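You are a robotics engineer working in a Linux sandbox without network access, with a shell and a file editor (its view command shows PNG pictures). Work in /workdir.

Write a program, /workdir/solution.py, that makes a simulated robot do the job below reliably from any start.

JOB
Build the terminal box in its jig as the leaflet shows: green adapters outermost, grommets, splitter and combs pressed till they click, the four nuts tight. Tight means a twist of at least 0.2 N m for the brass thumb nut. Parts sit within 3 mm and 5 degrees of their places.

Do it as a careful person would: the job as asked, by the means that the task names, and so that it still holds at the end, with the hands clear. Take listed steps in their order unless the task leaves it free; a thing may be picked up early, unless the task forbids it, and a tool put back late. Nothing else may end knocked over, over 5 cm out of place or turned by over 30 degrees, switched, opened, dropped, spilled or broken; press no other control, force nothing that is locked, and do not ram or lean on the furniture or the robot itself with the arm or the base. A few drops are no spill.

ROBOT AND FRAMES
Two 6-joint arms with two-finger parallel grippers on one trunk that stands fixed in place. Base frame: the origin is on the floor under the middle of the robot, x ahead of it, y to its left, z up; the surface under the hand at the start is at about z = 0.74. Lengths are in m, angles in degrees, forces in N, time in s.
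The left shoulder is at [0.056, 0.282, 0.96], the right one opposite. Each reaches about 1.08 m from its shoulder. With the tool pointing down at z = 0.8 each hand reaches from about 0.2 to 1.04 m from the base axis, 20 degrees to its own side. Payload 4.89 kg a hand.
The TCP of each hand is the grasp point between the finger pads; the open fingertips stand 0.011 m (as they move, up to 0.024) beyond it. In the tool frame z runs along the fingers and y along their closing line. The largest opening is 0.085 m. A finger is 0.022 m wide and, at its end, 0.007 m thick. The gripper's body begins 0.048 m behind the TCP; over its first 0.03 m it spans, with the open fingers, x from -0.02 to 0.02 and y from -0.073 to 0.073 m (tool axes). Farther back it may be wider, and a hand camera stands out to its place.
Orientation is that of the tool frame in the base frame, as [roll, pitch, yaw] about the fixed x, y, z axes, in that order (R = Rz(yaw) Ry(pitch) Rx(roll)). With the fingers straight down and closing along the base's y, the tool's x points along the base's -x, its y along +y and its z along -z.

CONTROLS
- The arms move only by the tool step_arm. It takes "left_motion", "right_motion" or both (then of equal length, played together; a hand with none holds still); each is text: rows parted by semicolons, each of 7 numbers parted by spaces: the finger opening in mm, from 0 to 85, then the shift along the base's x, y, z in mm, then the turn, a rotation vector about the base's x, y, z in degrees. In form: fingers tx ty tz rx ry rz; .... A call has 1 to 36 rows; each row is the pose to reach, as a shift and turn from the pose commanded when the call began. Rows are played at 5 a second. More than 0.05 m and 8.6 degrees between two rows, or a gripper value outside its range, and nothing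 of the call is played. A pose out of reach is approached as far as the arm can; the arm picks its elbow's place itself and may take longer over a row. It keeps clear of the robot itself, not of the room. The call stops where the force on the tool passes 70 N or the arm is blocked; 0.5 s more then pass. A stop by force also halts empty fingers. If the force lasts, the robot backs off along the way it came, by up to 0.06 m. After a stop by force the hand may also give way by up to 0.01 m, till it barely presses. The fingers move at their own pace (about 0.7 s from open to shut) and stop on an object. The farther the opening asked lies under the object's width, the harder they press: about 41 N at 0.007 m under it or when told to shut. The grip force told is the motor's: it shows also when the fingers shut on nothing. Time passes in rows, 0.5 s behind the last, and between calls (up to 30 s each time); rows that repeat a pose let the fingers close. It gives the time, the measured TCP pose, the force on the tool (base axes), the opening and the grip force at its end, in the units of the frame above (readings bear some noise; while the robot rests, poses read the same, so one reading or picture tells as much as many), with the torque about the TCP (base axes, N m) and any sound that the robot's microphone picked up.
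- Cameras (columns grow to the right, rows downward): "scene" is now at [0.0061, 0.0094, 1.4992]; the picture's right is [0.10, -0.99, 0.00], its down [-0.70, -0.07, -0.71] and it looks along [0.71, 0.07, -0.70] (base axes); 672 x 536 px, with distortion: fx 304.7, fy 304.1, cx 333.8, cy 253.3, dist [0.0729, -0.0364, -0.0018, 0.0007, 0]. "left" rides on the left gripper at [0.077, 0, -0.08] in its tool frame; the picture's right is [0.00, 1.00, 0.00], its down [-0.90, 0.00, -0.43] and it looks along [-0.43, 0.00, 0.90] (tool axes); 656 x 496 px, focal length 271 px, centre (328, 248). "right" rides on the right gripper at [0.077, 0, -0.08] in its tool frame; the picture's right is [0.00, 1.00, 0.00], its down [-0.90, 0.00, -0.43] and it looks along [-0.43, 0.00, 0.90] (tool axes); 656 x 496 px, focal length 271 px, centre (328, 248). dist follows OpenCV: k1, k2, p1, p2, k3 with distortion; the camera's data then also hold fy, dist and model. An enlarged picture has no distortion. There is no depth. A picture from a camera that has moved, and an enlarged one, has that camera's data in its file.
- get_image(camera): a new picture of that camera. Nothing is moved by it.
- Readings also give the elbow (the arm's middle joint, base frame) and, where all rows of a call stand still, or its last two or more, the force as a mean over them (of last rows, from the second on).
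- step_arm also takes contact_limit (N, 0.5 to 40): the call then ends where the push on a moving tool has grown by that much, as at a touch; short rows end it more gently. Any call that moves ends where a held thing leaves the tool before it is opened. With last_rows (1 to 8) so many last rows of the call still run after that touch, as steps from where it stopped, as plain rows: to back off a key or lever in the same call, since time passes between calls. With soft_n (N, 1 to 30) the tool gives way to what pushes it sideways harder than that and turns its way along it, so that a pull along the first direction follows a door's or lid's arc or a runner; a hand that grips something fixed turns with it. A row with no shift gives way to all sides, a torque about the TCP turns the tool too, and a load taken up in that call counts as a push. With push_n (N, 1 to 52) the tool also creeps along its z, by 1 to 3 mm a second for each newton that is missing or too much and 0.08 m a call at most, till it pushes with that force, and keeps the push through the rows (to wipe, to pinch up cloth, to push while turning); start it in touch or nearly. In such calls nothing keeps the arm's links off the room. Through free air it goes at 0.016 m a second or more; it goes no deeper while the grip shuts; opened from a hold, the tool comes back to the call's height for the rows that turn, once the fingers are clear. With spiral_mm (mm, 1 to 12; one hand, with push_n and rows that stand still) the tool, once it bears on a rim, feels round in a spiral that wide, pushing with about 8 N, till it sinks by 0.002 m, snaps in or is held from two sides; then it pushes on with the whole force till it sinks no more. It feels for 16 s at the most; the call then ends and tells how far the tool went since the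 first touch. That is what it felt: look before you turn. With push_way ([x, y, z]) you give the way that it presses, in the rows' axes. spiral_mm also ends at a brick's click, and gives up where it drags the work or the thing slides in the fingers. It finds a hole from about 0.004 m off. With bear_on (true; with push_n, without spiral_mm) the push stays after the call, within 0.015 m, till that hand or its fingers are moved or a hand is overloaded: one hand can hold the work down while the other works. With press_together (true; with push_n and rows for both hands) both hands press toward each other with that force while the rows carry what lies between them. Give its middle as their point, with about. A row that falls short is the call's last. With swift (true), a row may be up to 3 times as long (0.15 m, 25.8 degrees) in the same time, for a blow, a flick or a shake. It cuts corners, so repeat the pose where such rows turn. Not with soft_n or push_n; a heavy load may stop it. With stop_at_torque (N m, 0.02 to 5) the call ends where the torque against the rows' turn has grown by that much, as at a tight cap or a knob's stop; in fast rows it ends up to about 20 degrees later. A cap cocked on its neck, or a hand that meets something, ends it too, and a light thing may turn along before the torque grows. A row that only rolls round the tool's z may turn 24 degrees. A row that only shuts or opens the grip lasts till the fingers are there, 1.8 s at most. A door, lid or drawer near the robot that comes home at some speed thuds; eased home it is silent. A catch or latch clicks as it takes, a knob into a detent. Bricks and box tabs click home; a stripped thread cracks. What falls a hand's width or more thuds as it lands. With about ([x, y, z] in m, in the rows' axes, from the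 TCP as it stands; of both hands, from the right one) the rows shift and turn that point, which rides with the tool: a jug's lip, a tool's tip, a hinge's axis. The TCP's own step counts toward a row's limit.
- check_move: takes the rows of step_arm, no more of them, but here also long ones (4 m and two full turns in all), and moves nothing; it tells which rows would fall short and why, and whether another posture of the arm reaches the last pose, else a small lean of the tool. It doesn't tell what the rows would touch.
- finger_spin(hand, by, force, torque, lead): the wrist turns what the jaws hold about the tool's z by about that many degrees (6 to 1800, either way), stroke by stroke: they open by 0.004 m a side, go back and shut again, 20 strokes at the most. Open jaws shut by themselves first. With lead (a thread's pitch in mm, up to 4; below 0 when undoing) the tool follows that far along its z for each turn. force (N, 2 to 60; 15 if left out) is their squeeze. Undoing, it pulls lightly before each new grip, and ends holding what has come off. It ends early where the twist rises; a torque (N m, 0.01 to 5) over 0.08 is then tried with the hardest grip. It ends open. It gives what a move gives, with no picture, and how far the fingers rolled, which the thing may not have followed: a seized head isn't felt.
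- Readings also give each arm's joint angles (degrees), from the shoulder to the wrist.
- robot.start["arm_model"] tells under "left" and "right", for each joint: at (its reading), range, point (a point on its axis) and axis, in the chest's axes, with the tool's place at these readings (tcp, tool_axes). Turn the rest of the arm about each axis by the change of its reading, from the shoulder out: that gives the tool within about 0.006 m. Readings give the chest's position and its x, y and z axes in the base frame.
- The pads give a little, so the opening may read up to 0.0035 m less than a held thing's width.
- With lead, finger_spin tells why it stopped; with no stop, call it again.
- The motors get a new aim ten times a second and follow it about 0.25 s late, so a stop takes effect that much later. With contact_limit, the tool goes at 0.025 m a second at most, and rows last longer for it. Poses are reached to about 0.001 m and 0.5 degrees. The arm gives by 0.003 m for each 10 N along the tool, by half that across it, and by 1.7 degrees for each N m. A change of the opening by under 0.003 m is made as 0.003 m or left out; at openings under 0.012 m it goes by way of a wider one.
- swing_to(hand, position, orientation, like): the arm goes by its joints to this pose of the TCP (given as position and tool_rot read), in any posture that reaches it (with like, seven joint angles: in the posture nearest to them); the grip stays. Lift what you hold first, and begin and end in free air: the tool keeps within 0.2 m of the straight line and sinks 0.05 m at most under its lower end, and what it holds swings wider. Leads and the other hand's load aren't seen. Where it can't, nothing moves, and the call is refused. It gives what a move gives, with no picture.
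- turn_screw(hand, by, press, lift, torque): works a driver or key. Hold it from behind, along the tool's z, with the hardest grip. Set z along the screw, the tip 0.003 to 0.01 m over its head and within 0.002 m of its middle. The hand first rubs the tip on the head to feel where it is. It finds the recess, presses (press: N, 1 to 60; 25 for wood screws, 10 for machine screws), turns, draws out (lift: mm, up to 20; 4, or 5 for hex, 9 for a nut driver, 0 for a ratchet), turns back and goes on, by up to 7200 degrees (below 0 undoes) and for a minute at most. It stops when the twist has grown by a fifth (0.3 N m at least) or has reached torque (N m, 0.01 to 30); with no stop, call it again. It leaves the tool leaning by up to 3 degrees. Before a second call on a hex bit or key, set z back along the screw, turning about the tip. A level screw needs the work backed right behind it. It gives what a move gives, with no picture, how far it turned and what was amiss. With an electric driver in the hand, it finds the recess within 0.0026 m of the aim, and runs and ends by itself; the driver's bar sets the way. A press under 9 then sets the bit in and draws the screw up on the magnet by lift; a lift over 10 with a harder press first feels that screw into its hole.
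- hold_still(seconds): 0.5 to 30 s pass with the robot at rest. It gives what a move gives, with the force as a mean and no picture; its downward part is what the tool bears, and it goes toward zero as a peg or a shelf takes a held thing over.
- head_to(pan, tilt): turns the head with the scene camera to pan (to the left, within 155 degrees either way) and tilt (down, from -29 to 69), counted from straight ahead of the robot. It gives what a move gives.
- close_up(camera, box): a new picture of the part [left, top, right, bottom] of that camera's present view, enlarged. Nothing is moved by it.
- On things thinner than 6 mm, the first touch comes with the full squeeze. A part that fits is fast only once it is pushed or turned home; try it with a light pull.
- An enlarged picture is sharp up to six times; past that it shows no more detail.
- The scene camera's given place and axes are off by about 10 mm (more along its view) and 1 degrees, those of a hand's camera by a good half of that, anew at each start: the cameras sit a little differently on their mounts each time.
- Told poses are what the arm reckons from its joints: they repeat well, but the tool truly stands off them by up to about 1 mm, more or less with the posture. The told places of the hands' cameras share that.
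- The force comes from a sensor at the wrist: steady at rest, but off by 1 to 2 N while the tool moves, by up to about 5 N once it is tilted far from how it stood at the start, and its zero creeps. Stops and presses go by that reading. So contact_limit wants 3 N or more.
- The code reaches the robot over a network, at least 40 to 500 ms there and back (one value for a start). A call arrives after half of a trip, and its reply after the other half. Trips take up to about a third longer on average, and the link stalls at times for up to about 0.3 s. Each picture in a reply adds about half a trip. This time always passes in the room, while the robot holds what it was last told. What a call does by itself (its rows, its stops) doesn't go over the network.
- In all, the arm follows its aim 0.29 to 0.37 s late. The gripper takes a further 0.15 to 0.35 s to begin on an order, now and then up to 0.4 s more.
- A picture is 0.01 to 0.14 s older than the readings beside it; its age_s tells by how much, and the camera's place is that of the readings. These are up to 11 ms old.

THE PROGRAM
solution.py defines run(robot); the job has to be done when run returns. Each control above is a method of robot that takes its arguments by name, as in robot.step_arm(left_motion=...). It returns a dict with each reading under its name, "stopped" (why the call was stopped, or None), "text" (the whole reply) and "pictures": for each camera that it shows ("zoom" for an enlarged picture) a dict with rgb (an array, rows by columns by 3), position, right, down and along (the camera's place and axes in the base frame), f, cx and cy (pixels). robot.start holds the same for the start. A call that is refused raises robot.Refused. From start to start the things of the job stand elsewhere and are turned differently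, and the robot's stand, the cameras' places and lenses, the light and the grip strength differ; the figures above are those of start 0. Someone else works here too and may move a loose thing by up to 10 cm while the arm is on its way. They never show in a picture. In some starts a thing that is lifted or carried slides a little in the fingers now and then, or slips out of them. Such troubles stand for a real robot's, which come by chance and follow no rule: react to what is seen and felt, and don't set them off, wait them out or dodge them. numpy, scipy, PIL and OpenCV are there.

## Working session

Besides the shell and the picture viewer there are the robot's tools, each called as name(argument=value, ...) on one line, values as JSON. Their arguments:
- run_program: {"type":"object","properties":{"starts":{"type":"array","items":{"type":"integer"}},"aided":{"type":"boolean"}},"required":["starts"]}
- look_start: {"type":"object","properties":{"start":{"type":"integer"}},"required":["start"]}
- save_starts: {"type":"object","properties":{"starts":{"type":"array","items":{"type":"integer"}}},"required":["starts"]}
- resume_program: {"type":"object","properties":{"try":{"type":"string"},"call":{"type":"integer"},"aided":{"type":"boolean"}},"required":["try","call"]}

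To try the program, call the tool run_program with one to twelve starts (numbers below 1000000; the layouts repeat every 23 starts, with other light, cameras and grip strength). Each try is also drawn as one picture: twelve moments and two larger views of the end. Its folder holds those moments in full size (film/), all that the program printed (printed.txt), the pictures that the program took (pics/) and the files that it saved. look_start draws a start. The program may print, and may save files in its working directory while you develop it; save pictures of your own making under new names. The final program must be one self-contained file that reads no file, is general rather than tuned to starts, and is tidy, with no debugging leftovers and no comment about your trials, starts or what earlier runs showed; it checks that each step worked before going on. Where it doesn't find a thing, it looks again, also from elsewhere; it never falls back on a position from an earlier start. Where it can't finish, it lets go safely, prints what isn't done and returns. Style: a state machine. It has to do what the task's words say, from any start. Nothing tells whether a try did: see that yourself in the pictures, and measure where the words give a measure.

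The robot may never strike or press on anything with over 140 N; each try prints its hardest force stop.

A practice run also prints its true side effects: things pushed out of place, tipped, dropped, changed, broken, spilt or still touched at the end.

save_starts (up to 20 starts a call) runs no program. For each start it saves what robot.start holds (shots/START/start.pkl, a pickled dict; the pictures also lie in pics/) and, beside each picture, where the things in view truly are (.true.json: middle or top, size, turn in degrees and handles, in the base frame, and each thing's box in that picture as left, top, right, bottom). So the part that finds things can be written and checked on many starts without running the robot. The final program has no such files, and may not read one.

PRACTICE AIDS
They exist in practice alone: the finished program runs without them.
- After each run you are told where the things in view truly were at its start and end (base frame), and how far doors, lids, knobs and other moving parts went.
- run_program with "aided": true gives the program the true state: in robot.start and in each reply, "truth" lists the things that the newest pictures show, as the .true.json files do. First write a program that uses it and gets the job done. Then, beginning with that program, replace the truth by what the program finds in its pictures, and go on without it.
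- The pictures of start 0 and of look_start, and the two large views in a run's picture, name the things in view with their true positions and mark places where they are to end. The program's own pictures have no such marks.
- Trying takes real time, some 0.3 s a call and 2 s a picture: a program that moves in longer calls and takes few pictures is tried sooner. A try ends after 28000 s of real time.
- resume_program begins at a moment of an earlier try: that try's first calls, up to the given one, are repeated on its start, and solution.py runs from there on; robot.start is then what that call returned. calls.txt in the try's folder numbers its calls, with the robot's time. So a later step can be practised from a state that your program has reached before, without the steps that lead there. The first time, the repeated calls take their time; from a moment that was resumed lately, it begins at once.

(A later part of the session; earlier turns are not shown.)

run_program(starts=[48,51,52,59,64,61,62,63,65,69,70,71], aided=true)

```text
start 48: the program ran to its end; ended at 1200 s after 583 calls; force stops 0; side effects: none; picture: runs/016_start48/film.png
truly, at the start (base frame, m): green duplex adapter middle [0.68, -0.125, 0.753], turned 84.0 degrees; blue duplex adapter middle [0.65, 0.072, 0.753], turned 59.0 degrees; blue duplex adapter middle [0.771, -0.235, 0.753], turned -142.0 degrees; green duplex adapter middle [0.84, -0.326, 0.753], turned 69.0 degrees; drying capsule middle [0.745, -0.169, 0.759], turned -104.0 degrees; white splice cassette middle [0.693, 0.618, 0.746], turned 158.0 degrees; yellow splice cassette middle [0.759, 0.333, 0.746], turned -89.0 degrees; cassette lid middle [0.964, 0.21, 0.744], turned -96.0 degrees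; rim gasket middle [0.925, -0.138, 0.744], turned 90.0 degrees; housing cover middle [0.899, 0.436, 0.753], turned -92.0 degrees; cable grommet middle [0.712, 0.437, 0.749], turned -154.0 degrees; cable grommet middle [0.682, 0.343, 0.749], turned 62.0 degrees; mini splitter middle [0.756, -0.059, 0.746], turned -98.0 degrees; splice comb middle [0.696, 0.502, 0.744], turned -88.0 degrees; splice comb middle [0.827, 0.609, 0.744], turned 172.0 degrees; brass thumb nut middle [0.648, 0.528, 0.747], turned -133.0 degrees
truly, at the end (base frame, m): green duplex adapter middle [0.68, -0.125, 0.753], turned 84.0 degrees; blue duplex adapter middle [0.65, 0.072, 0.753], turned 59.0 degrees; blue duplex adapter middle [0.771, -0.235, 0.753], turned -142.0 degrees; green duplex adapter middle [0.84, -0.326, 0.753], turned 69.0 degrees; drying capsule middle [0.745, -0.169, 0.759], turned -104.0 degrees; white splice cassette middle [0.783, 0.162, 0.758], turned -90.0 degrees; yellow splice cassette middle [0.759, 0.332, 0.746], turned -89.0 degrees; cassette lid middle [0.964, 0.21, 0.744], turned -96.0 degrees; rim gasket middle [0.925, -0.138, 0.744], turned 90.0 degrees; housing cover middle [0.899, 0.436, 0.753], turned -92.0 degrees; cable grommet middle [0.712, 0.437, 0.749], turned -154.0 degrees; cable grommet middle [0.682, 0.343, 0.749], turned 62.0 degrees; mini splitter middle [0.756, -0.059, 0.746], turned -98.0 degrees; splice comb middle [0.783, 0.163, 0.761], turned -89.0 degrees; splice comb middle [0.669, 0.28, 0.744], turned -121.0 degrees; brass thumb nut middle [0.648, 0.528, 0.747], turned -133.0 degrees
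Not done: the comb isn't built in.
Not done: the yellow cassette isn't built in.
Not done: the comb isn't built in.
Not done: the lid isn't built in.
Not done: the gasket isn't built in.

start 51: the program ran to its end; ended at 1035 s after 464 calls; force stops 0; side effects: none; picture: runs/016_start51/film.png
truly, at the start (base frame, m): green duplex adapter middle [0.664, 0.116, 0.753], turned -109.0 degrees; blue duplex adapter middle [0.697, -0.201, 0.753], turned -121.0 degrees; blue duplex adapter middle [0.86, -0.356, 0.753], turned -51.0 degrees; green duplex adapter middle [1.003, -0.029, 0.753], turned -16.0 degrees; drying capsule middle [0.804, -0.043, 0.759], turned -148.0 degrees; white splice cassette middle [0.713, 0.322, 0.746], turned -106.0 degrees; yellow splice cassette middle [0.751, 0.507, 0.746], turned 67.0 degrees; cassette lid middle [0.958, 0.151, 0.744], turned -91.0 degrees; rim gasket middle [0.873, -0.191, 0.744], turned -86.0 degrees; housing cover middle [0.951, 0.52, 0.753], turned 154.0 degrees; cable grommet middle [0.636, 0.297, 0.749], turned -131.0 degrees; cable grommet middle [0.919, 0.274, 0.749], turned 150.0 degrees; mini splitter middle [0.68, -0.057, 0.746], turned 174.0 degrees; splice comb middle [0.652, 0.448, 0.744], turned -123.0 degrees; splice comb middle [0.642, 0.557, 0.744], turned -127.0 degrees; brass thumb nut middle [0.665, 0.062, 0.747], turned -85.0 degrees
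truly, at the end (base frame, m): green duplex adapter middle [0.664, 0.116, 0.753], turned -109.0 degrees; blue duplex adapter middle [0.697, -0.201, 0.753], turned -121.0 degrees; blue duplex adapter middle [0.86, -0.356, 0.753], turned -51.0 degrees; green duplex adapter middle [1.003, -0.029, 0.753], turned -16.0 degrees; drying capsule middle [0.804, -0.043, 0.759], turned -148.0 degrees; white splice cassette middle [0.783, 0.112, 0.758], turned -90.0 degrees; yellow splice cassette middle [0.782, 0.112, 0.77], turned 90.0 degrees; cassette lid middle [0.782, 0.112, 0.78], turned -90.0 degrees; rim gasket middle [0.796, 0.1, 0.786], turned 90.0 degrees; housing cover middle [0.951, 0.52, 0.753], turned 154.0 degrees; cable grommet middle [0.636, 0.297, 0.749], turned -131.0 degrees; cable grommet middle [0.919, 0.274, 0.749], turned 150.0 degrees; mini splitter middle [0.68, -0.057, 0.746], turned 174.0 degrees; brass thumb nut middle [0.665, 0.062, 0.747], turned -85.0 degrees; brass thumb nut middle [0.846, 0.298, 0.747], turned 7.0 degrees; brass thumb nut middle [0.653, -0.251, 0.747], turned -29.0 degrees

start 52: the program ran to its end; ended at 696 s after 327 calls; force stops 0; side effects: none; picture: runs/016_start52/film.png
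truly, at the start (base frame, m): green duplex adapter middle [0.638, -0.231, 0.753], turned -59.0 degrees; blue duplex adapter middle [0.982, 0.005, 0.753], turned -75.0 degrees; blue duplex adapter middle [0.663, -0.302, 0.753], turned -64.0 degrees; green duplex adapter middle [0.707, -0.191, 0.753], turned -88.0 degrees; drying capsule middle [0.612, -0.073, 0.759], turned -145.0 degrees; white splice cassette middle [0.713, 0.462, 0.746], turned -100.0 degrees; yellow splice cassette middle [0.728, 0.308, 0.746], turned -86.0 degrees; cassette lid middle [0.966, 0.125, 0.744], turned -87.0 degrees; rim gasket middle [0.911, -0.161, 0.744], turned 35.0 degrees; housing cover middle [0.903, 0.354, 0.753], turned -13.0 degrees; cable grommet middle [0.665, 0.067, 0.749], turned 14.0 degrees; cable grommet middle [0.913, 0.538, 0.749], turned -99.0 degrees; mini splitter middle [0.683, -0.086, 0.746], turned -54.0 degrees; splice comb middle [0.622, 0.575, 0.744], turned -28.0 degrees; splice comb middle [0.656, 0.209, 0.744], turned 151.0 degrees; brass thumb nut middle [0.653, 0.365, 0.747], turned 16.0 degrees
truly, at the end (base frame, m): green duplex adapter middle [0.638, -0.231, 0.753], turned -59.0 degrees; blue duplex adapter middle [0.982, 0.005, 0.753], turned -75.0 degrees; blue duplex adapter middle [0.663, -0.302, 0.753], turned -64.0 degrees; green duplex adapter middle [0.707, -0.191, 0.753], turned -88.0 degrees; drying capsule middle [0.612, -0.073, 0.759], turned -145.0 degrees; white splice cassette middle [0.782, 0.113, 0.758], turned 90.0 degrees; yellow splice cassette middle [0.783, 0.112, 0.77], turned 90.0 degrees; cassette lid middle [0.783, 0.113, 0.78], turned -90.0 degrees; rim gasket middle [0.796, 0.1, 0.786], turned -90.0 degrees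; housing cover middle [0.903, 0.354, 0.753], turned -13.0 degrees; cable grommet middle [0.665, 0.067, 0.749], turned 14.0 degrees; cable grommet middle [0.913, 0.538, 0.749], turned -99.0 degrees; mini splitter middle [0.683, -0.086, 0.746], turned -54.0 degrees; brass thumb nut middle [0.653, 0.365, 0.747], turned 16.0 degrees; brass thumb nut middle [0.649, 0.296, 0.747], turned -95.0 degrees; brass thumb nut middle [0.632, 0.134, 0.747], turned -145.0 degrees

start 59: the program ran to its end; ended at 1082 s after 455 calls; force stops 0; side effects: none; picture: runs/016_start59/film.png
truly, at the start (base frame, m): green duplex adapter middle [0.653, -0.2, 0.753], turned 56.0 degrees; blue duplex adapter middle [0.782, -0.027, 0.753], turned 134.0 degrees; blue duplex adapter middle [0.71, -0.157, 0.753], turned 97.0 degrees; green duplex adapter middle [0.657, -0.294, 0.753], turned -20.0 degrees; drying capsule middle [0.659, -0.008, 0.759], turned 165.0 degrees; white splice cassette middle [0.776, 0.515, 0.746], turned -119.0 degrees; yellow splice cassette middle [0.729, 0.346, 0.746], turned -86.0 degrees; cassette lid middle [0.96, 0.22, 0.744], turned -118.0 degrees; rim gasket middle [0.864, -0.24, 0.744], turned 113.0 degrees; housing cover middle [1.007, 0.505, 0.753], turned 145.0 degrees; cable grommet middle [0.598, 0.24, 0.749], turned -106.0 degrees; cable grommet middle [0.64, 0.304, 0.749], turned 145.0 degrees; mini splitter middle [0.912, -0.076, 0.746], turned -29.0 degrees; splice comb middle [0.793, 0.375, 0.744], turned 74.0 degrees; splice comb middle [0.659, 0.439, 0.744], turned -168.0 degrees; brass thumb nut middle [0.71, -0.013, 0.747], turned 174.0 degrees
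truly, at the end (base frame, m): green duplex adapter middle [0.75, 0.084, 0.767], turned 89.0 degrees; blue duplex adapter middle [0.81, 0.083, 0.767], turned -90.0 degrees; blue duplex adapter middle [0.78, 0.084, 0.767], turned 90.0 degrees; green duplex adapter middle [0.84, 0.084, 0.767], turned -91.0 degrees; drying capsule middle [0.834, 0.123, 0.763], turned 164.0 degrees; white splice cassette middle [0.776, 0.515, 0.746], turned -119.0 degrees; yellow splice cassette middle [0.729, 0.346, 0.746], turned -86.0 degrees; cassette lid middle [0.96, 0.22, 0.744], turned -118.0 degrees; rim gasket middle [0.864, -0.24, 0.744], turned 113.0 degrees; housing cover middle [1.007, 0.505, 0.753], turned 145.0 degrees; cable grommet middle [0.824, 0.249, 0.77], turned -90.0 degrees; cable grommet middle [0.611, 0.351, 0.749], turned 132.0 degrees; mini splitter middle [0.833, 0.18, 0.771], turned 90.0 degrees; splice comb middle [0.793, 0.375, 0.744], turned 74.0 degrees; splice comb middle [0.659, 0.439, 0.744], turned -168.0 degrees; brass thumb nut middle [0.71, -0.013, 0.747], turned 174.0 degrees

start 64: the program ran to its end; ended at 1340 s after 405 calls; force stops 0; side effects: none; picture: runs/016_start64/film.png
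truly, at the start (base frame, m): green duplex adapter middle [0.669, -0.16, 0.753], turned -128.0 degrees; blue duplex adapter middle [0.702, -0.071, 0.753], turned 151.0 degrees; blue duplex adapter middle [0.639, -0.051, 0.753], turned 114.0 degrees; green duplex adapter middle [0.853, -0.019, 0.753], turned -98.0 degrees; drying capsule middle [0.72, -0.31, 0.759], turned 178.0 degrees; white splice cassette middle [0.634, 0.668, 0.746], turned -125.0 degrees; yellow splice cassette middle [0.765, 0.395, 0.746], turned -63.0 degrees; cassette lid middle [0.966, 0.271, 0.744], turned -113.0 degrees; rim gasket middle [0.93, -0.172, 0.744], turned 153.0 degrees; housing cover middle [0.951, 0.576, 0.753], turned 83.0 degrees; cable grommet middle [0.618, 0.164, 0.749], turned -174.0 degrees; cable grommet middle [0.886, 0.388, 0.749], turned 82.0 degrees; mini splitter middle [0.656, 0.088, 0.746], turned 41.0 degrees; splice comb middle [0.657, 0.567, 0.744], turned 5.0 degrees; splice comb middle [0.742, 0.666, 0.744], turned -41.0 degrees; brass thumb nut middle [0.65, 0.392, 0.747], turned 155.0 degrees
truly, at the end (base frame, m): green duplex adapter middle [0.669, -0.16, 0.753], turned -128.0 degrees; blue duplex adapter middle [0.702, -0.071, 0.753], turned 151.0 degrees; blue duplex adapter middle [0.639, -0.051, 0.753], turned 114.0 degrees; green duplex adapter middle [0.853, -0.019, 0.753], turned -98.0 degrees; drying capsule middle [0.72, -0.31, 0.759], turned 178.0 degrees; white splice cassette middle [0.634, 0.668, 0.746], turned -125.0 degrees; yellow splice cassette middle [0.765, 0.395, 0.746], turned -63.0 degrees; cassette lid middle [0.966, 0.271, 0.744], turned -113.0 degrees; rim gasket middle [0.795, 0.199, 0.786], turned -90.0 degrees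; housing cover middle [0.794, 0.2, 0.803], turned -90.0 degrees; cable grommet middle [0.618, 0.164, 0.749], turned -174.0 degrees; cable grommet middle [0.886, 0.388, 0.749], turned 82.0 degrees; mini splitter middle [0.656, 0.088, 0.746], turned 41.0 degrees; splice comb middle [0.657, 0.567, 0.744], turned 5.0 degrees; splice comb middle [0.742, 0.666, 0.744], turned -41.0 degrees; brass thumb nut middle [0.875, 0.129, 0.805], turned 166.0 degrees
solution.py:1421: RuntimeWarning: divide by zero encountered in divide
  columns = np.clip(x / z * self.focal + self.centre[0], 0, worth.shape[2] - 1).astype(int)
solution.py:1422: RuntimeWarning: divide by zero encountered in divide
  rows = np.clip(y / z * self.focal + self.centre[1], 0, worth.shape[1] - 1).astype(int)

start 61: the program ran to its end; ended at 1426 s after 537 calls; force stops 0; side effects: none; picture: runs/016_start61/film.png
truly, at the start (base frame, m): green duplex adapter middle [0.803, -0.141, 0.753], turned 62.0 degrees; blue duplex adapter middle [0.624, 0.184, 0.753], turned -18.0 degrees; blue duplex adapter middle [0.725, 0.041, 0.753], turned -40.0 degrees; green duplex adapter middle [0.694, -0.266, 0.753], turned -169.0 degrees; drying capsule middle [0.852, -0.076, 0.759], turned 140.0 degrees; white splice cassette middle [0.721, 0.667, 0.746], turned -170.0 degrees; yellow splice cassette middle [0.735, 0.391, 0.746], turned 78.0 degrees; cassette lid middle [0.963, 0.129, 0.744], turned -95.0 degrees; rim gasket middle [1.005, -0.163, 0.744], turned 140.0 degrees; housing cover middle [0.897, 0.425, 0.753], turned 1.0 degrees; cable grommet middle [0.94, 0.286, 0.749], turned -10.0 degrees; cable grommet middle [0.643, 0.425, 0.749], turned -89.0 degrees; mini splitter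 middle [0.69, -0.143, 0.746], turned 8.0 degrees; splice comb middle [0.85, 0.574, 0.744], turned -82.0 degrees; splice comb middle [0.717, 0.482, 0.744], turned -3.0 degrees; brass thumb nut middle [0.631, 0.48, 0.747], turned -77.0 degrees
truly, at the end (base frame, m): green duplex adapter middle [0.75, 0.134, 0.767], turned 90.0 degrees; blue duplex adapter middle [0.78, 0.134, 0.767], turned -90.0 degrees; blue duplex adapter middle [0.811, 0.133, 0.767], turned -90.0 degrees; green duplex adapter middle [0.841, 0.133, 0.767], turned -90.0 degrees; drying capsule middle [0.835, 0.173, 0.763], turned 169.0 degrees; white splice cassette middle [0.721, 0.667, 0.746], turned -170.0 degrees; yellow splice cassette middle [0.735, 0.391, 0.746], turned 78.0 degrees; cassette lid middle [0.963, 0.129, 0.744], turned -95.0 degrees; rim gasket middle [1.005, -0.163, 0.744], turned 140.0 degrees; housing cover middle [0.897, 0.425, 0.753], turned 1.0 degrees; cable grommet middle [0.824, 0.299, 0.77], turned -90.0 degrees; cable grommet middle [0.643, 0.425, 0.749], turned -89.0 degrees; mini splitter middle [0.834, 0.229, 0.771], turned 90.0 degrees; splice comb middle [0.85, 0.574, 0.744], turned -82.0 degrees; splice comb middle [0.717, 0.482, 0.744], turned -3.0 degrees; brass thumb nut middle [0.631, 0.48, 0.747], turned -77.0 degrees

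start 62: the program ran to its end; ended at 1148 s after 447 calls; force stops 0; side effects: none; picture: runs/016_start62/film.png
truly, at the start (base frame, m): green duplex adapter middle [0.807, -0.012, 0.753], turned -165.0 degrees; blue duplex adapter middle [0.738, -0.014, 0.753], turned 105.0 degrees; blue duplex adapter middle [0.658, -0.073, 0.753], turned 15.0 degrees; green duplex adapter middle [0.781, -0.126, 0.753], turned -52.0 degrees; drying capsule middle [0.59, 0.039, 0.759], turned -79.0 degrees; white splice cassette middle [0.652, 0.655, 0.746], turned -21.0 degrees; yellow splice cassette middle [0.73, 0.405, 0.746], turned -99.0 degrees; cassette lid middle [0.943, 0.222, 0.744], turned -97.0 degrees; rim gasket middle [0.986, -0.117, 0.744], turned -92.0 degrees; housing cover middle [0.885, 0.49, 0.753], turned -90.0 degrees; cable grommet middle [0.761, 0.568, 0.749], turned -31.0 degrees; cable grommet middle [0.664, 0.546, 0.749], turned -77.0 degrees; mini splitter middle [0.814, -0.29, 0.746], turned -159.0 degrees; splice comb middle [0.639, 0.229, 0.744], turned 78.0 degrees; splice comb middle [0.629, 0.442, 0.744], turned 43.0 degrees; brass thumb nut middle [0.864, 0.344, 0.747], turned 103.0 degrees
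truly, at the end (base frame, m): green duplex adapter middle [0.807, -0.012, 0.753], turned -165.0 degrees; blue duplex adapter middle [0.738, -0.014, 0.753], turned 105.0 degrees; blue duplex adapter middle [0.658, -0.073, 0.753], turned 15.0 degrees; green duplex adapter middle [0.781, -0.126, 0.753], turned -52.0 degrees; drying capsule middle [0.59, 0.039, 0.759], turned -79.0 degrees; white splice cassette middle [0.782, 0.212, 0.758], turned 90.0 degrees; yellow splice cassette middle [0.782, 0.212, 0.77], turned 89.0 degrees; cassette lid middle [0.781, 0.212, 0.78], turned 90.0 degrees; rim gasket middle [0.795, 0.199, 0.786], turned -90.0 degrees; housing cover middle [0.885, 0.49, 0.753], turned -90.0 degrees; cable grommet middle [0.761, 0.568, 0.749], turned -31.0 degrees; cable grommet middle [0.664, 0.546, 0.749], turned -77.0 degrees; mini splitter middle [0.814, -0.29, 0.746], turned -159.0 degrees; brass thumb nut middle [0.864, 0.344, 0.747], turned 103.0 degrees; brass thumb nut middle [0.614, 0.309, 0.747], turned -103.0 degrees; brass thumb nut middle [0.663, 0.322, 0.747], turned 87.0 degrees

start 63: the program ran to its end; ended at 970 s after 386 calls; force stops 0; side effects: none; picture: runs/016_start63/film.png
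truly, at the start (base frame, m): green duplex adapter middle [0.919, 0.203, 0.753], turned 118.0 degrees; blue duplex adapter middle [0.776, -0.205, 0.753], turned -97.0 degrees; blue duplex adapter middle [0.648, -0.217, 0.753], turned -126.0 degrees; green duplex adapter middle [0.787, -0.07, 0.753], turned -102.0 degrees; drying capsule middle [0.785, -0.391, 0.759], turned -22.0 degrees; white splice cassette middle [0.638, 0.447, 0.746], turned -89.0 degrees; yellow splice cassette middle [0.733, 0.368, 0.746], turned 90.0 degrees; cassette lid middle [0.939, 0.089, 0.744], turned -81.0 degrees; rim gasket middle [0.961, -0.26, 0.744], turned 90.0 degrees; housing cover middle [0.896, 0.385, 0.753], turned -83.0 degrees; cable grommet middle [0.665, 0.095, 0.749], turned -8.0 degrees; cable grommet middle [0.656, 0.161, 0.749], turned 161.0 degrees; mini splitter middle [0.848, -0.105, 0.746], turned 13.0 degrees; splice comb middle [0.719, 0.489, 0.744], turned -3.0 degrees; splice comb middle [0.932, 0.528, 0.744], turned 0.0 degrees; brass thumb nut middle [0.636, 0.234, 0.747], turned -156.0 degrees
truly, at the end (base frame, m): green duplex adapter middle [0.84, 0.033, 0.767], turned 90.0 degrees; blue duplex adapter middle [0.78, 0.033, 0.767], turned -90.0 degrees; blue duplex adapter middle [0.811, 0.033, 0.767], turned -90.0 degrees; green duplex adapter middle [0.751, 0.033, 0.767], turned -90.0 degrees; drying capsule middle [0.834, 0.073, 0.763], turned 105.0 degrees; white splice cassette middle [0.638, 0.447, 0.746], turned -89.0 degrees; yellow splice cassette middle [0.733, 0.368, 0.746], turned 90.0 degrees; cassette lid middle [0.94, 0.089, 0.744], turned -81.0 degrees; rim gasket middle [0.961, -0.26, 0.744], turned 90.0 degrees; housing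 cover middle [0.896, 0.385, 0.753], turned -83.0 degrees; cable grommet middle [0.824, 0.199, 0.77], turned -90.0 degrees; cable grommet middle [0.655, 0.16, 0.752], turned -115.0 degrees; mini splitter middle [0.834, 0.129, 0.771], turned -90.0 degrees; splice comb middle [0.719, 0.489, 0.744], turned -3.0 degrees; splice comb middle [0.932, 0.528, 0.744], turned 0.0 degrees; brass thumb nut middle [0.636, 0.234, 0.747], turned -156.0 degrees

start 65: the program ran to its end; ended at 2171 s after 857 calls; force stops 5, the hardest at 112 N; side effects: wt body was pushed out of place; picture: runs/016_start65/film.png
truly, at the start (base frame, m): green duplex adapter middle [0.623, -0.015, 0.753], turned -97.0 degrees; blue duplex adapter middle [0.673, -0.024, 0.753], turned -66.0 degrees; blue duplex adapter middle [0.697, -0.147, 0.753], turned 26.0 degrees; green duplex adapter middle [0.641, -0.094, 0.753], turned 122.0 degrees; drying capsule middle [0.629, -0.216, 0.759], turned 27.0 degrees; white splice cassette middle [0.763, 0.587, 0.746], turned -115.0 degrees; yellow splice cassette middle [0.782, 0.285, 0.746], turned 24.0 degrees; cassette lid middle [0.965, 0.234, 0.744], turned -5.0 degrees; rim gasket middle [0.943, -0.166, 0.744], turned 89.0 degrees; housing cover middle [1.02, 0.473, 0.753], turned -40.0 degrees; cable grommet middle [0.832, 0.369, 0.749], turned 124.0 degrees; cable grommet middle [0.746, 0.373, 0.749], turned 71.0 degrees; mini splitter middle [0.771, -0.128, 0.746], turned 64.0 degrees; splice comb middle [0.661, 0.51, 0.744], turned 81.0 degrees; splice comb middle [0.827, 0.449, 0.744], turned -165.0 degrees; brass thumb nut middle [0.952, 0.08, 0.747], turned 143.0 degrees
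truly, at the end (base frame, m): 
Not done: the nut isn't built in.
Not done: the nut isn't built in.
Not done: 3 of the nuts may not be tight.

start 69: the program ran to its end; ended at 856 s after 179 calls; force stops 0; side effects: none; picture: runs/016_start69/film.png
truly, at the start (base frame, m): green duplex adapter middle [0.622, -0.053, 0.753], turned -102.0 degrees; blue duplex adapter middle [0.741, -0.071, 0.753], turned -1.0 degrees; blue duplex adapter middle [0.634, 0.019, 0.753], turned 71.0 degrees; green duplex adapter middle [0.766, -0.193, 0.753], turned 116.0 degrees; drying capsule middle [0.72, -0.117, 0.759], turned 113.0 degrees; white splice cassette middle [0.696, 0.504, 0.746], turned -89.0 degrees; yellow splice cassette middle [0.758, 0.355, 0.746], turned -88.0 degrees; cassette lid middle [0.958, 0.044, 0.744], turned -56.0 degrees; rim gasket middle [0.967, -0.24, 0.744], turned -130.0 degrees; housing cover middle [0.91, 0.355, 0.753], turned -93.0 degrees; cable grommet middle [0.959, 0.19, 0.749], turned -77.0 degrees; cable grommet middle [0.865, 0.552, 0.749], turned -167.0 degrees; mini splitter middle [0.631, 0.101, 0.746], turned -160.0 degrees; splice comb middle [0.792, 0.58, 0.744], turned 161.0 degrees; splice comb middle [0.721, 0.603, 0.744], turned -157.0 degrees; brass thumb nut middle [0.666, 0.167, 0.747], turned -22.0 degrees
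truly, at the end (base frame, m): green duplex adapter middle [0.622, -0.053, 0.753], turned -102.0 degrees; blue duplex adapter middle [0.741, -0.071, 0.753], turned -1.0 degrees; blue duplex adapter middle [0.634, 0.019, 0.753], turned 71.0 degrees; green duplex adapter middle [0.766, -0.193, 0.753], turned 116.0 degrees; drying capsule middle [0.72, -0.117, 0.759], turned 113.0 degrees; white splice cassette middle [0.696, 0.504, 0.746], turned -89.0 degrees; yellow splice cassette middle [0.758, 0.355, 0.746], turned -88.0 degrees; cassette lid middle [0.958, 0.044, 0.744], turned -56.0 degrees; rim gasket middle [0.795, 0.099, 0.786], turned -90.0 degrees; housing cover middle [0.796, 0.1, 0.803], turned 90.0 degrees; cable grommet middle [0.959, 0.19, 0.749], turned -77.0 degrees; cable grommet middle [0.865, 0.552, 0.749], turned -167.0 degrees; mini splitter middle [0.631, 0.101, 0.746], turned -160.0 degrees; splice comb middle [0.792, 0.58, 0.744], turned 161.0 degrees; splice comb middle [0.721, 0.603, 0.744], turned -157.0 degrees; brass thumb nut middle [1.265, -0.45, 0.753], turned 105.0 degrees

start 70: the program ran to its end; ended at 1260 s after 574 calls; force stops 0; side effects: none; picture: runs/016_start70/film.png
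truly, at the start (base frame, m): green duplex adapter middle [0.604, 0.186, 0.753], turned 25.0 degrees; blue duplex adapter middle [0.724, -0.265, 0.753], turned -118.0 degrees; blue duplex adapter middle [0.656, -0.381, 0.753], turned 110.0 degrees; green duplex adapter middle [0.973, -0.306, 0.753], turned -143.0 degrees; drying capsule middle [0.624, -0.061, 0.759], turned -134.0 degrees; white splice cassette middle [0.831, 0.539, 0.746], turned 2.0 degrees; yellow splice cassette middle [0.736, 0.324, 0.746], turned -89.0 degrees; cassette lid middle [0.957, 0.014, 0.744], turned 130.0 degrees; rim gasket middle [0.873, -0.162, 0.744], turned -12.0 degrees; housing cover middle [0.875, 0.347, 0.753], turned -89.0 degrees; cable grommet middle [0.64, -0.007, 0.749], turned 69.0 degrees; cable grommet middle [0.649, 0.393, 0.749], turned -162.0 degrees; mini splitter middle [0.634, 0.057, 0.746], turned 19.0 degrees; splice comb middle [0.622, 0.302, 0.744], turned 104.0 degrees; splice comb middle [0.695, 0.509, 0.744], turned 88.0 degrees; brass thumb nut middle [0.6, 0.457, 0.747], turned 154.0 degrees
truly, at the end (base frame, m): green duplex adapter middle [0.75, 0.033, 0.767], turned 90.0 degrees; blue duplex adapter middle [0.781, 0.034, 0.767], turned -90.0 degrees; blue duplex adapter middle [0.811, 0.033, 0.767], turned -90.0 degrees; green duplex adapter middle [0.84, 0.033, 0.767], turned -90.0 degrees; drying capsule middle [0.834, 0.074, 0.763], turned -134.0 degrees; white splice cassette middle [0.831, 0.539, 0.746], turned 2.0 degrees; yellow splice cassette middle [0.736, 0.324, 0.746], turned -89.0 degrees; cassette lid middle [0.957, 0.014, 0.744], turned 130.0 degrees; rim gasket middle [0.873, -0.162, 0.744], turned -12.0 degrees; housing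 cover middle [0.875, 0.347, 0.753], turned -89.0 degrees; cable grommet middle [0.77, 0.138, 0.756], turned 94.0 degrees; cable grommet middle [0.823, 0.199, 0.77], turned -90.0 degrees; mini splitter middle [0.833, 0.129, 0.771], turned -90.0 degrees; splice comb middle [0.622, 0.302, 0.744], turned 104.0 degrees; splice comb middle [0.695, 0.509, 0.744], turned 88.0 degrees; brass thumb nut middle [0.6, 0.457, 0.747], turned 154.0 degrees

start 71: the program ran to its end; ended at 1754 s after 699 calls; force stops 0; side effects: none; picture: runs/016_start71/film.png
truly, at the start (base frame, m): green duplex adapter middle [0.68, -0.125, 0.753], turned 84.0 degrees; blue duplex adapter middle [0.65, 0.072, 0.753], turned 59.0 degrees; blue duplex adapter middle [0.771, -0.235, 0.753], turned -142.0 degrees; green duplex adapter middle [0.84, -0.326, 0.753], turned 69.0 degrees; drying capsule middle [0.745, -0.169, 0.759], turned -104.0 degrees; white splice cassette middle [0.693, 0.618, 0.746], turned 158.0 degrees; yellow splice cassette middle [0.759, 0.333, 0.746], turned -89.0 degrees; cassette lid middle [0.964, 0.21, 0.744], turned -96.0 degrees; rim gasket middle [0.925, -0.138, 0.744], turned 90.0 degrees; housing cover middle [0.899, 0.436, 0.753], turned -92.0 degrees; cable grommet middle [0.712, 0.437, 0.749], turned -154.0 degrees; cable grommet middle [0.682, 0.343, 0.749], turned 62.0 degrees; mini splitter middle [0.756, -0.059, 0.746], turned -98.0 degrees; splice comb middle [0.696, 0.502, 0.744], turned -88.0 degrees; splice comb middle [0.827, 0.609, 0.744], turned 172.0 degrees; brass thumb nut middle [0.648, 0.528, 0.747], turned -133.0 degrees
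truly, at the end (base frame, m): green duplex adapter middle [0.68, -0.125, 0.753], turned 84.0 degrees; blue duplex adapter middle [0.65, 0.072, 0.753], turned 59.0 degrees; blue duplex adapter middle [0.771, -0.235, 0.753], turned -142.0 degrees; green duplex adapter middle [0.84, -0.326, 0.753], turned 69.0 degrees; drying capsule middle [0.745, -0.169, 0.759], turned -104.0 degrees; white splice cassette middle [0.782, 0.162, 0.758], turned -90.0 degrees; yellow splice cassette middle [0.759, 0.333, 0.746], turned -89.0 degrees; cassette lid middle [0.964, 0.21, 0.744], turned -96.0 degrees; rim gasket middle [0.925, -0.138, 0.744], turned 90.0 degrees; housing cover middle [0.899, 0.436, 0.753], turned -92.0 degrees; cable grommet middle [0.712, 0.437, 0.749], turned -154.0 degrees; cable grommet middle [0.682, 0.343, 0.749], turned 62.0 degrees; mini splitter middle [0.756, -0.059, 0.746], turned -98.0 degrees; splice comb middle [0.782, 0.162, 0.761], turned -90.0 degrees; splice comb middle [0.781, 0.162, 0.769], turned 90.0 degrees; brass thumb nut middle [0.648, 0.528, 0.747], turned -133.0 degrees
Not done: the comb isn't built in.
Not done: the yellow cassette isn't built in.
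Not done: the comb isn't built in.
Not done: the lid isn't built in.
Not done: the gasket isn't built in.
```

```bash
cd /workdir && ls runs | grep ^016 && cat dev/sum.py && python3 dev/sum.py 016 | cut -c1-260 | head -120
```

```text
016_start48
016_start51
016_start52
016_start59
016_start61
016_start62
016_start63
016_start64
016_start65
016_start69
016_start70
016_start71
# sum.py RUN... : one line a step, with only the telling numbers; -t: only steps with trouble
import sys,glob,re
trouble='-t' in sys.argv
for r in [a for a in sys.argv[1:] if a[0]!='-']:
  for d in sorted(glob.glob(f'/workdir/runs/{r}'+('' if 'start' in r else '*'))):
    print('==',d.split('/')[-1]); line=''; kind=''; ok=0
    def flush(n):
        global line,ok
        if line and (not trouble or re.search(r'!!|SEA|LOC|DRA|LEA\[.*A|SPIRAL|\*|=.*=',line) or not kind): print(n,kind,line)
        elif line: ok+=1
        line=''
    last=''
    for l in open(d+'/trace.txt'):
        n,rest=l.rstrip().split(' ',1); w=rest.split()
        if not w: continue
        if w[0] in('AIM','TIGHTEN','LEAVE','SEARCH') and (last=='CHECK' or last=='LEAVE'): flush(n)
        if w[0].isupper() and w[0] not in('MISHAP','DROPPED'): last=w[0]; kind=(' '.join(w[1:-2])[:9]+' '+w[-2][0]) if len(w)>3 else ''
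        if w[0]=='AIM': line+=' A'
        elif w[0] in('SEARCH','LEAVE','LOCATE','RETRACE','DRAG'): line+=' '+w[0][:3]+n
        elif w[0]=='STAGE': line+=' STA'
        elif w[0]=='TIGHTEN': line+=' T'
        elif w[0]=='DROPPED': line+=' inj'
        elif w[0]=='MISHAP': line+=' !!'+n+re.sub('the .* (has slipped|isn.t where|doesn.t go|isn.t between|has shifted).*',r'\1',' '.join(w[1:]))[:70]+'!!'
        elif w[0]=='sup': line+=w[1]
        elif w[0]=='short': line+=' sh'+w[1][:-1]
        elif w[0]=='fit_loose': line+=' p'+re.findall(r'0\.(\d+)\s*\]',rest)[-1].ljust(2,'0') if re.findall(r'0\.(\d+)\s*\]',rest) else ' p0'
        elif w[0]=='newcomers=': line+=' new%d'%rest.count('(')
        elif w[0]=='fit_fallen=': line+=' F'+n+'{'+re.sub(r'\s+',' ',' '.join(w[1:-2])).replace('. ',' ').replace('.]',']')+'}'
        elif w[0] in('fit_held=','fit_housing','fit_seated'):
            x=[float(v) for v in rest[rest.index('[')+1:rest.index(']')].split()]
            if w[0]=='fit_held=':
                line+=' h%d'%(float(w[-3])*100)+('(%.1f %.1f %.0f)'%(x[0],x[2],x[4]) if abs(x[0])>1 or abs(x[2])>1 or abs(x[4])>2 else '')
            elif w[0]=='fit_housing': line+=(' H%s(%.1f %.1f %.1f)'%(w[-2],*x[:3]) if max(map(abs,x))>1.2 else '')
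            else: line+=' = %s z%.1f'%(w[-2].strip('0.]'),x[2])+(' xy%.1f,%.1f'%(x[0],x[1]) if max(abs(x[0]),abs(x[1]))>1.2 else '')+(' tilt%.0f'%max(abs(x[3]),abs(x[4])) if max(abs(x[3]),abs(x[4]))>2 else '')
        elif w[0]=='finger_spin': line+=' %s%s'%(rest.split('rolled: ')[1].split('.')[0],'!' if 'stopped' in rest else '')
        elif w[0]=='step_arm':
            if 'spiral' in rest: line+=' SPIRAL'
            elif 'push_n' in rest: line+=' P'
            if 'heard' in rest: line+='<'+rest.split('heard: ')[1][:4]+'>'
    flush('')
    if trouble: print('   +%d plain'%ok)
    tb=[l for l in open(d+'/printed.txt') if 'Error' in l or 'Not done' in l]
    if tb: print('  ',len(tb),tb[0].strip()[:150])
== 016_start48
[48] white cas l  A612(91) p01 !![24]isn't where!! RET[25] A629(92) p87 h82 sh0.3 = 92 z0.6
 comb l  A-5(66) p89 inj !![60]has slipped!! RET[62] A147(84) p84 h71 sh8.1 h67 SPIRAL sh8.0 !![86]doesn't go!! STA A149(84) p82 h71 !![109]the left arm fell short!! STA A165(88) p83 h68 !![131]the left arm fell short!! STA A152(84) p84 h70 sh8.2 h68 SPIRAL sh
   5 Not done: the comb isn't built in.
== 016_start51
[101] white cas l  A552(87) p80 inj !![29]has slipped!! RET[31] LOC[35] new1 F[43]{0.80 propped [-32 -34 30] tilt 52 gap -3.0} DRA[43] P RET[47] LOC[51] new1 F[60]{0.77 propped [-32 -30 30] tilt 54 gap -1.1} A985(82)* p91 STA RET[77] A615(92) p74 h83 sh-0.3 = 
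[137] comb l  A196(89) p92 inj !![112]has slipped!! RET[114] LOC[118] new1 F[126]{0.93 propped [-13 -13 20] tilt 0 gap -1.5} sh2.2 P P<snap> = 75 z6.9
[241] yellow ca l  A599(90) p86 inj !![148]has slipped!! RET[150] A-302(28)* LOC[157] new2 F[165]{0.83 propped [-148 -35 29] tilt 24 gap 0.4} A1135(89)* p77 STA A607(91) p78 inj !![194]has slipped!! LOC[196] new2 F[204]{0.83 propped [-158 -22 27] tilt 21 gap 0
[333] comb l  A202(92) p78 inj !![253]has slipped!! RET[255] LOC[259] new1 F[267]{0.71 propped [-13 -13 32] tilt 169 gap -2.1} A176(72)* p63 STA A214(90) p91 inj !![297]has slipped!! LOC[299] new1 F[308]{0.88 flat [ -88 -128 5] tilt 0 gap 20.0} A191(89) p89 h7
[378] lid l  A391(93) p87 STA A269(89) p88 inj !![359]has slipped!! RET[361] LOC[365] new2 F[373]{0.79 propped [-12 -13 40] tilt 0 gap -3.3} = 9 z0.4
[454] gasket l  A850(69) p72 inj !![391]has slipped!! RET[393] A A-456(21)* A A-432(13) LOC[409] new2 F[417]{0.67 propped [29 12 50] tilt 178 gap 0.3} A1684(70)* p72 STA A831(67) p62 h77 sh-0.2 = 77 z1.0
   LEA[454]
== 016_start52
[100] white cas l  A429(81) p76 inj !![30]has slipped!! RET[32] LOC[36] new2 F[44]{0.71 propped [-25 -21 38] tilt 30 gap 0.6} DRA[44] P RET[48] LOC[52] new1 F[60]{0.74 propped [-45 1 40] tilt 45 gap -0.1} A684(73)* p75 STA RET[77] A462(84) p67 h80 sh0.2 = 84 z
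[126] comb l  A185(86) p80 h74 sh-0.3 sh2.1 P<snap> = 88 z-0.1
[161] yellow ca l  A458(84) p80 inj !![137]has slipped!! RET[139] A449(84) p79 h75 sh-0.0 = 85 z0.1
[264] comb l  A A192(88) p80 inj !![174]has slipped!! RET[176] A113(70) p58 STA A91(76) p66 STA A106(69) p79 STA A24(69) p84 STA A6(69) p81 h79 sh-0.5 sh2.0 P P<snap> = 89 z-0.1
[299] lid l  A167(70) p83 STA A243(86) p76 h78 sh0.2 = 86 z0.4
[322] gasket r  A665(64) p65 h73 sh-0.2 = 79 z0.6
   LEA[322]
== 016_start59
[63] grommet l  A139(78) p01 !![23]isn't where!! A84(66) p63 STA A131(90) p90 h68 sh1.0 sh1.2 P<snap> = 82 z0.9
[84] green ada l  A163(84) p89 h84 sh-0.1 = 83 z0.7
[153] blue adap l  A116(69) p85 inj !![96]has slipped!! RET[98] LOC[102] new1 F[110]{0.72 flat [277 5 13] tilt 0 gap 9.7} A119(70) p77 inj !![122]has slipped!! LOC[124] new1 F[133]{0.68 flat [362 30 9] tilt 90 gap 16.5} A166(84) p86 h83 sh0.6 = 87 z0.6
[228] blue adap l  A71(63) p68 STA A106(65) p84 inj !![180]has slipped!! RET[182] LOC[186] new1 F[194]{0.70 flat [120 -5 13] tilt 0 gap 1.3} A99(71) p60 STA A155(83) p85 h80 sh-0.1 = 87 z0.6
[340] green ada l  A109(64) p73 STA A125(72) p79 inj !![255]has slipped!! RET[257] LOC[261] new1 F[270]{0.81 propped [-76 -7 17] tilt 70 gap 0.1} DRA[270] P LOC[274] new4 F[282]{0.80 propped [-77 -5 13] tilt 92 gap -0.1} A347(85)* p74 STA A171(83) p84 STA A140
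[361] capsule l  A108(85) p83 h81 sh0.0 = 93 z0.4
[447] splitter l  A98(68) p74 STA A138(80) p87 inj !![388]has slipped!! RET[390] LOC[394] new1 F[402]{0.60 propped [-30 38 32] tilt 178 gap -3.3} A46(50)** p65 STA A118(77) p87 h73 sh1.0 sh1.1 P P<snap> = 67 z-2.5 tilt4
   LEA[447]
== 016_start61
[80] grommet l  A65(72) p82 STA A131(65)* p69 STA A107(88) p90 h73 sh22.9 h71 P sh1.1 sh0.9 P P<snap> = 8 z1.0
[102] green ada r  A153(81) p84 h82 sh0.2 = 89 z0.4
[195] blue adap l  A108(65) p02 !![108]isn't where!! RET[109] A121(70) p85 inj !![124]has slipped!! RET[126] LOC[130] new1 F[140]{0.71 propped [-41 -42 15] tilt 91 gap 0.2} DRA[140] P LOC[145] new1 F[154]{0.75 propped [-37 -42 14] tilt 85 gap 0.1} A232(75)* p7
[343] blue adap l  A123(71) p73 STA A157(81) p86 inj !![222]has slipped!! RET[224] LOC[228] new1 F[236]{0.78 propped [50 38 17] tilt 179 gap -0.1} DRA[236] P LOC[240] new1 F[248]{0.77 propped [50 14 18] tilt 0 gap 0.4} DRA[248] P LOC[252] new2 F[260]{0.76 prop
[381] green ada l  A159(81) p85 STA A122(68) p78 h79 sh-0.3 = 89 z0.5
[418] capsule l  A97(80) p72 STA A105(82) p81 h76 sh0.6 = 94 z0.7
[532] splitter l  A117(67) p81 STA A73(71) p85 inj !![446]has slipped!! RET[448] LOC[452] new4 F[460]{0.68 propped [-7 -9 10] tilt 89 gap -0.1} DRA[460] P LOC[464] new1 F[473]{0.70 propped [-15 -22 11] tilt 89 gap 0.6} A318(73)* p74 STA A217(81) p83 STA A100(7
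   LEA[532]
== 016_start62
[123] white cas l  A585(90) p84 inj !![30]has slipped!! RET[32] LOC[36] new1 F[44]{0.84 propped [-177 -55 18] tilt 0 gap -1.0} A1265(90)* p82 STA A546(87) p86 inj !![74]has slipped!! LOC[76] new2 F[84]{0.79 propped [-171 -48 18] tilt 0 gap -0.3} A1165(89)* p85
[150] comb l  A30(70) p88 h79 sh-0.2 sh2.2 P P<snap> = 92 z0.5
[170] yellow ca l  A582(90) p81 h83 sh-0.2 = 91 z-0.2
[242] comb l  A161(86) p69 inj !![181]has slipped!! RET[183] LOC[187] new1 F[195]{0.76 propped [-12 -12 32] tilt 5 gap -1.8} A298(87)* p79 STA A160(84) p82 h76 sh0.1 sh2.3 P P<snap> = 76 z-0.1
[416] lid l  A278(90) p87 STA A285(91) p84 inj !![267]has slipped!! RET[269] LOC[273] new1 F[281]{0.82 propped [-53 -27 49] tilt 11 gap -0.3} A528(84)* p83 STA A286(91) p82 inj !![309]has slipped!! LOC[311] new1 F[319]{0.81 propped [-23 33 36] tilt 15 gap -0.7
[439] gasket r  A1108(77) p72 h74 sh-0.1 = 76 z0.8
   LEA[439]
== 016_start63
[112] grommet l  A57(68) A47(63) p02 !![27]isn't where!! A88(66) p57 STA A91(67) p58 STA A73(79) p84 inj !![69]has slipped!! A63(69) p83 STA A69(78) p80 h60 sh1.1 sh1.4 P P<snap> = 77 z-0.3
[150] green ada l  A135(75) p78 inj !![124]has slipped!! RET[126] A137(77) p75 h77 sh0.4 = 76 z0.6
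[171] blue adap r  A156(80) p86 h79 sh0.0 = 85 z0.4
[194] blue adap l  A111(69) p74 h72 sh-0.0 = 82 z0.7
[257] green ada l  A65(65) DRA[197] P RET[201] A84(68) A86(77) p69 STA A160(79) p78 STA A122(73) p80 h76 sh-0.0 = 81 z0.9
[339] capsule l  A101(83) p82 inj !![269]has slipped!! RET[271] LOC[275] new1 F[284]{0.73 propped [11 5 18] tilt 75 gap 1.0} A82(70)* p70 STA A77(79) p68 STA A91(82) p73 h72 sh-0.0 = 88 z0.8
[381] splitter l  A169(77) p68 STA A92(73) p75 h63 sh0.6 sh0.8 P<snap> = 69 z-3.0 tilt3
   LEA[381]
== 016_start64
[132] gasket r  A894(70) p76 inj !![33]has slipped!! RET[35] LOC[40] new1 F[49]{0.68 propped [143 61 30] tilt 166 gap -2.9} A2095(75)* p73 STA A848(67) p68 inj !![80]has slipped!! LOC[82] new2 F[92]{0.66 propped [37 16 56] tilt 12 gap 0.7} A1336(64)* p60 STA A
[177] cover l  A851(78) p02 !![138]isn't where!! RET[139] A842(78) p66 STA A860(79) p66 h77 sh0.3 = 8 z0.5
[201] nut l  A76(71) p75 h77 sh6.0 1050 390 = 78 z1.1
[297] nut l  A78(70) p75 inj !![212]has slipped!! A84(71) p75 inj !![225]has slipped!! RET[227] LOC[232] new1 F[241]{0.65 propped [-70 -43 68] tilt 19 gap 0.8} DRA[241] P LOC[245] new1 F[253]{0.71 propped [-63 -46 70] tilt 45 gap 1.4} A188(79)* p77 STA A80(73)
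[373] nut l  A78(71) p80 inj !![308]has slipped!! RET[310] A26(66) p67 STA A51(67) A61(72) p75 STA A69(70) p77 h79 sh5.5 1060 380 = 73 z1.0
   T 766! T 724! T 725! T 1! T 1! T 1! LEA[398]
== 016_start65
[132] gasket r  A884(69) p70 inj !![31]has slipped!! RET[33] LOC[38] new2 F[49]{0.64 propped [158 90 31] tilt 12 gap 0.2} A1976(74)* p73 STA A868(69) p56 inj !![81]has slipped!! LOC[83] new2 F[93]{0.68 propped [135 65 32] tilt 14 gap 1.3} A1563(68)* p78 STA A8
[168] cover l  A856(77) p58 STA A835(78) p69 h75 sh0.8 = 8 z0.9
[364] nut l  A68(69) p77 inj !![179]has slipped!! A89(72) p76 h82 sh15.8 h59(9.5 -6.5 -17) SPIRAL sh23.9 !![201]doesn't go!! STA A80(69) p74 inj !![218]the left arm was stopped: the held thing left the tool!! STA A87(72) p75 h82 !![240]the left arm fell short!
 nut l  A80(77) p79 STA A51(66) p78 inj !![389]has slipped!! RET[391] LOC[395] new1 F[403]{0.58 flat [-268 57 8] tilt 180 gap -4.8} A51(68) p70 STA A38(60) p81 inj !![430]the left arm was stopped: the held thing left the tool!! STA A37(61) p77 h76 !![455]the l
   3 Not done: the nut isn't built in.
== 016_start69
[42] gasket r  A785(67) p61 h75 sh-0.3 = 77 z0.6
[64] cover l  A922(80) p58 h81 sh0.2 = 8 z0.3
[89] nut l  A88(75) p61 h80 sh6.0 1060 380 = 83 z1.3
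[127] nut l  A81(76) p79 inj !![100]has slipped!! A85(73) p83 h80 sh5.7 1040 400 = 85 z2.1
[151] nut l  A95(75) p81 h82 sh5.9 1040 400 = 71 z1.2
   T 750! T 730! T 730! T 16! T 20! T 1! LEA[176]
== 016_start70
[103] grommet l  A60(69) p78 STA A105(88) p88 inj !![45]has slipped!! A109(70) p38 STA !![58]has slipped!! RET[60] A61(68) p86 STA A119(85) p87 h65 sh1.0 sh0.7 P<snap> = 79 z0.1
[199] green ada l  A106(65) p0 !![108]isn't where!! RET[109] A109(66) p84 inj !![124]has slipped!! RET[126] A122(70) p86 STA A140(76) p85 inj !![153]has slipped!! LOC[155] new1 F[163]{0.69 flat [ 3 -84 13] tilt 0 gap 5.1} A160(83) p79 STA A157(82) p83 h80 sh0.
[239] blue adap l  A131(74) p79 inj !![212]has slipped!! RET[214] A158(83) p83 h80 sh-0.0 = 85 z-0.2
[373] blue adap l  A122(71) p80 inj !![252]has slipped!! RET[254] LOC[258] new2 F[267]{0.78 propped [43 26 18] tilt 90 gap 0.2} A246(77)* p58 STA A70(64) p69 STA A109(66) p74 inj !![313]has slipped!! LOC[315] new1 F[323]{0.67 flat [ 97 -148 9] tilt 90 gap 23.9
[426] green ada l  A171(83) p83 STA A115(69) p82 inj !![402]has slipped!! RET[404] A111(70) p85 h80 sh0.1 = 86 z0.9
[447] capsule l  A90(79) p82 h74 sh-0.3 = 91 z-0.1
[564] splitter l  A165(76) p73 STA A137(70) p74 STA A62(70) p80 inj !![488]has slipped!! RET[490] LOC[494] new1 F[503]{0.54 propped [-30 37 33] tilt 172 gap -5.2} A53(48)** LOC[509] new2 F[517]{0.54 propped [-30 38 33] tilt 172 gap -4.8} A34(49)** p67 STA A119
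   LEA[564]
== 016_start71
[120] white cas l  A569(90) p79 inj !![31]has slipped!! RET[33] LOC[37] new1 F[45]{0.79 propped [-149 -43 33] tilt 24 gap -1.8} A1137(84)* p83 STA A563(89) p88 inj !![73]has slipped!! LOC[75] new1 F[84]{0.81 flat [ -40 -121 6] tilt 0 gap 5.2} A544(88) p82 STA 
 comb l  A-21(65) p85 inj !![132]has slipped!! RET[134] A153(85) p86 inj !![150]the left arm was stopped: the held thing left the tool!! STA A157(85) p86 h71 sh8.2 h68 SPIRAL sh8.0 !![175]doesn't go!! STA A160(86) p84 h71 sh7.3 h71 SPIRAL sh7.2 !![202]doesn't 
   5 Not done: the comb isn't built in.
```

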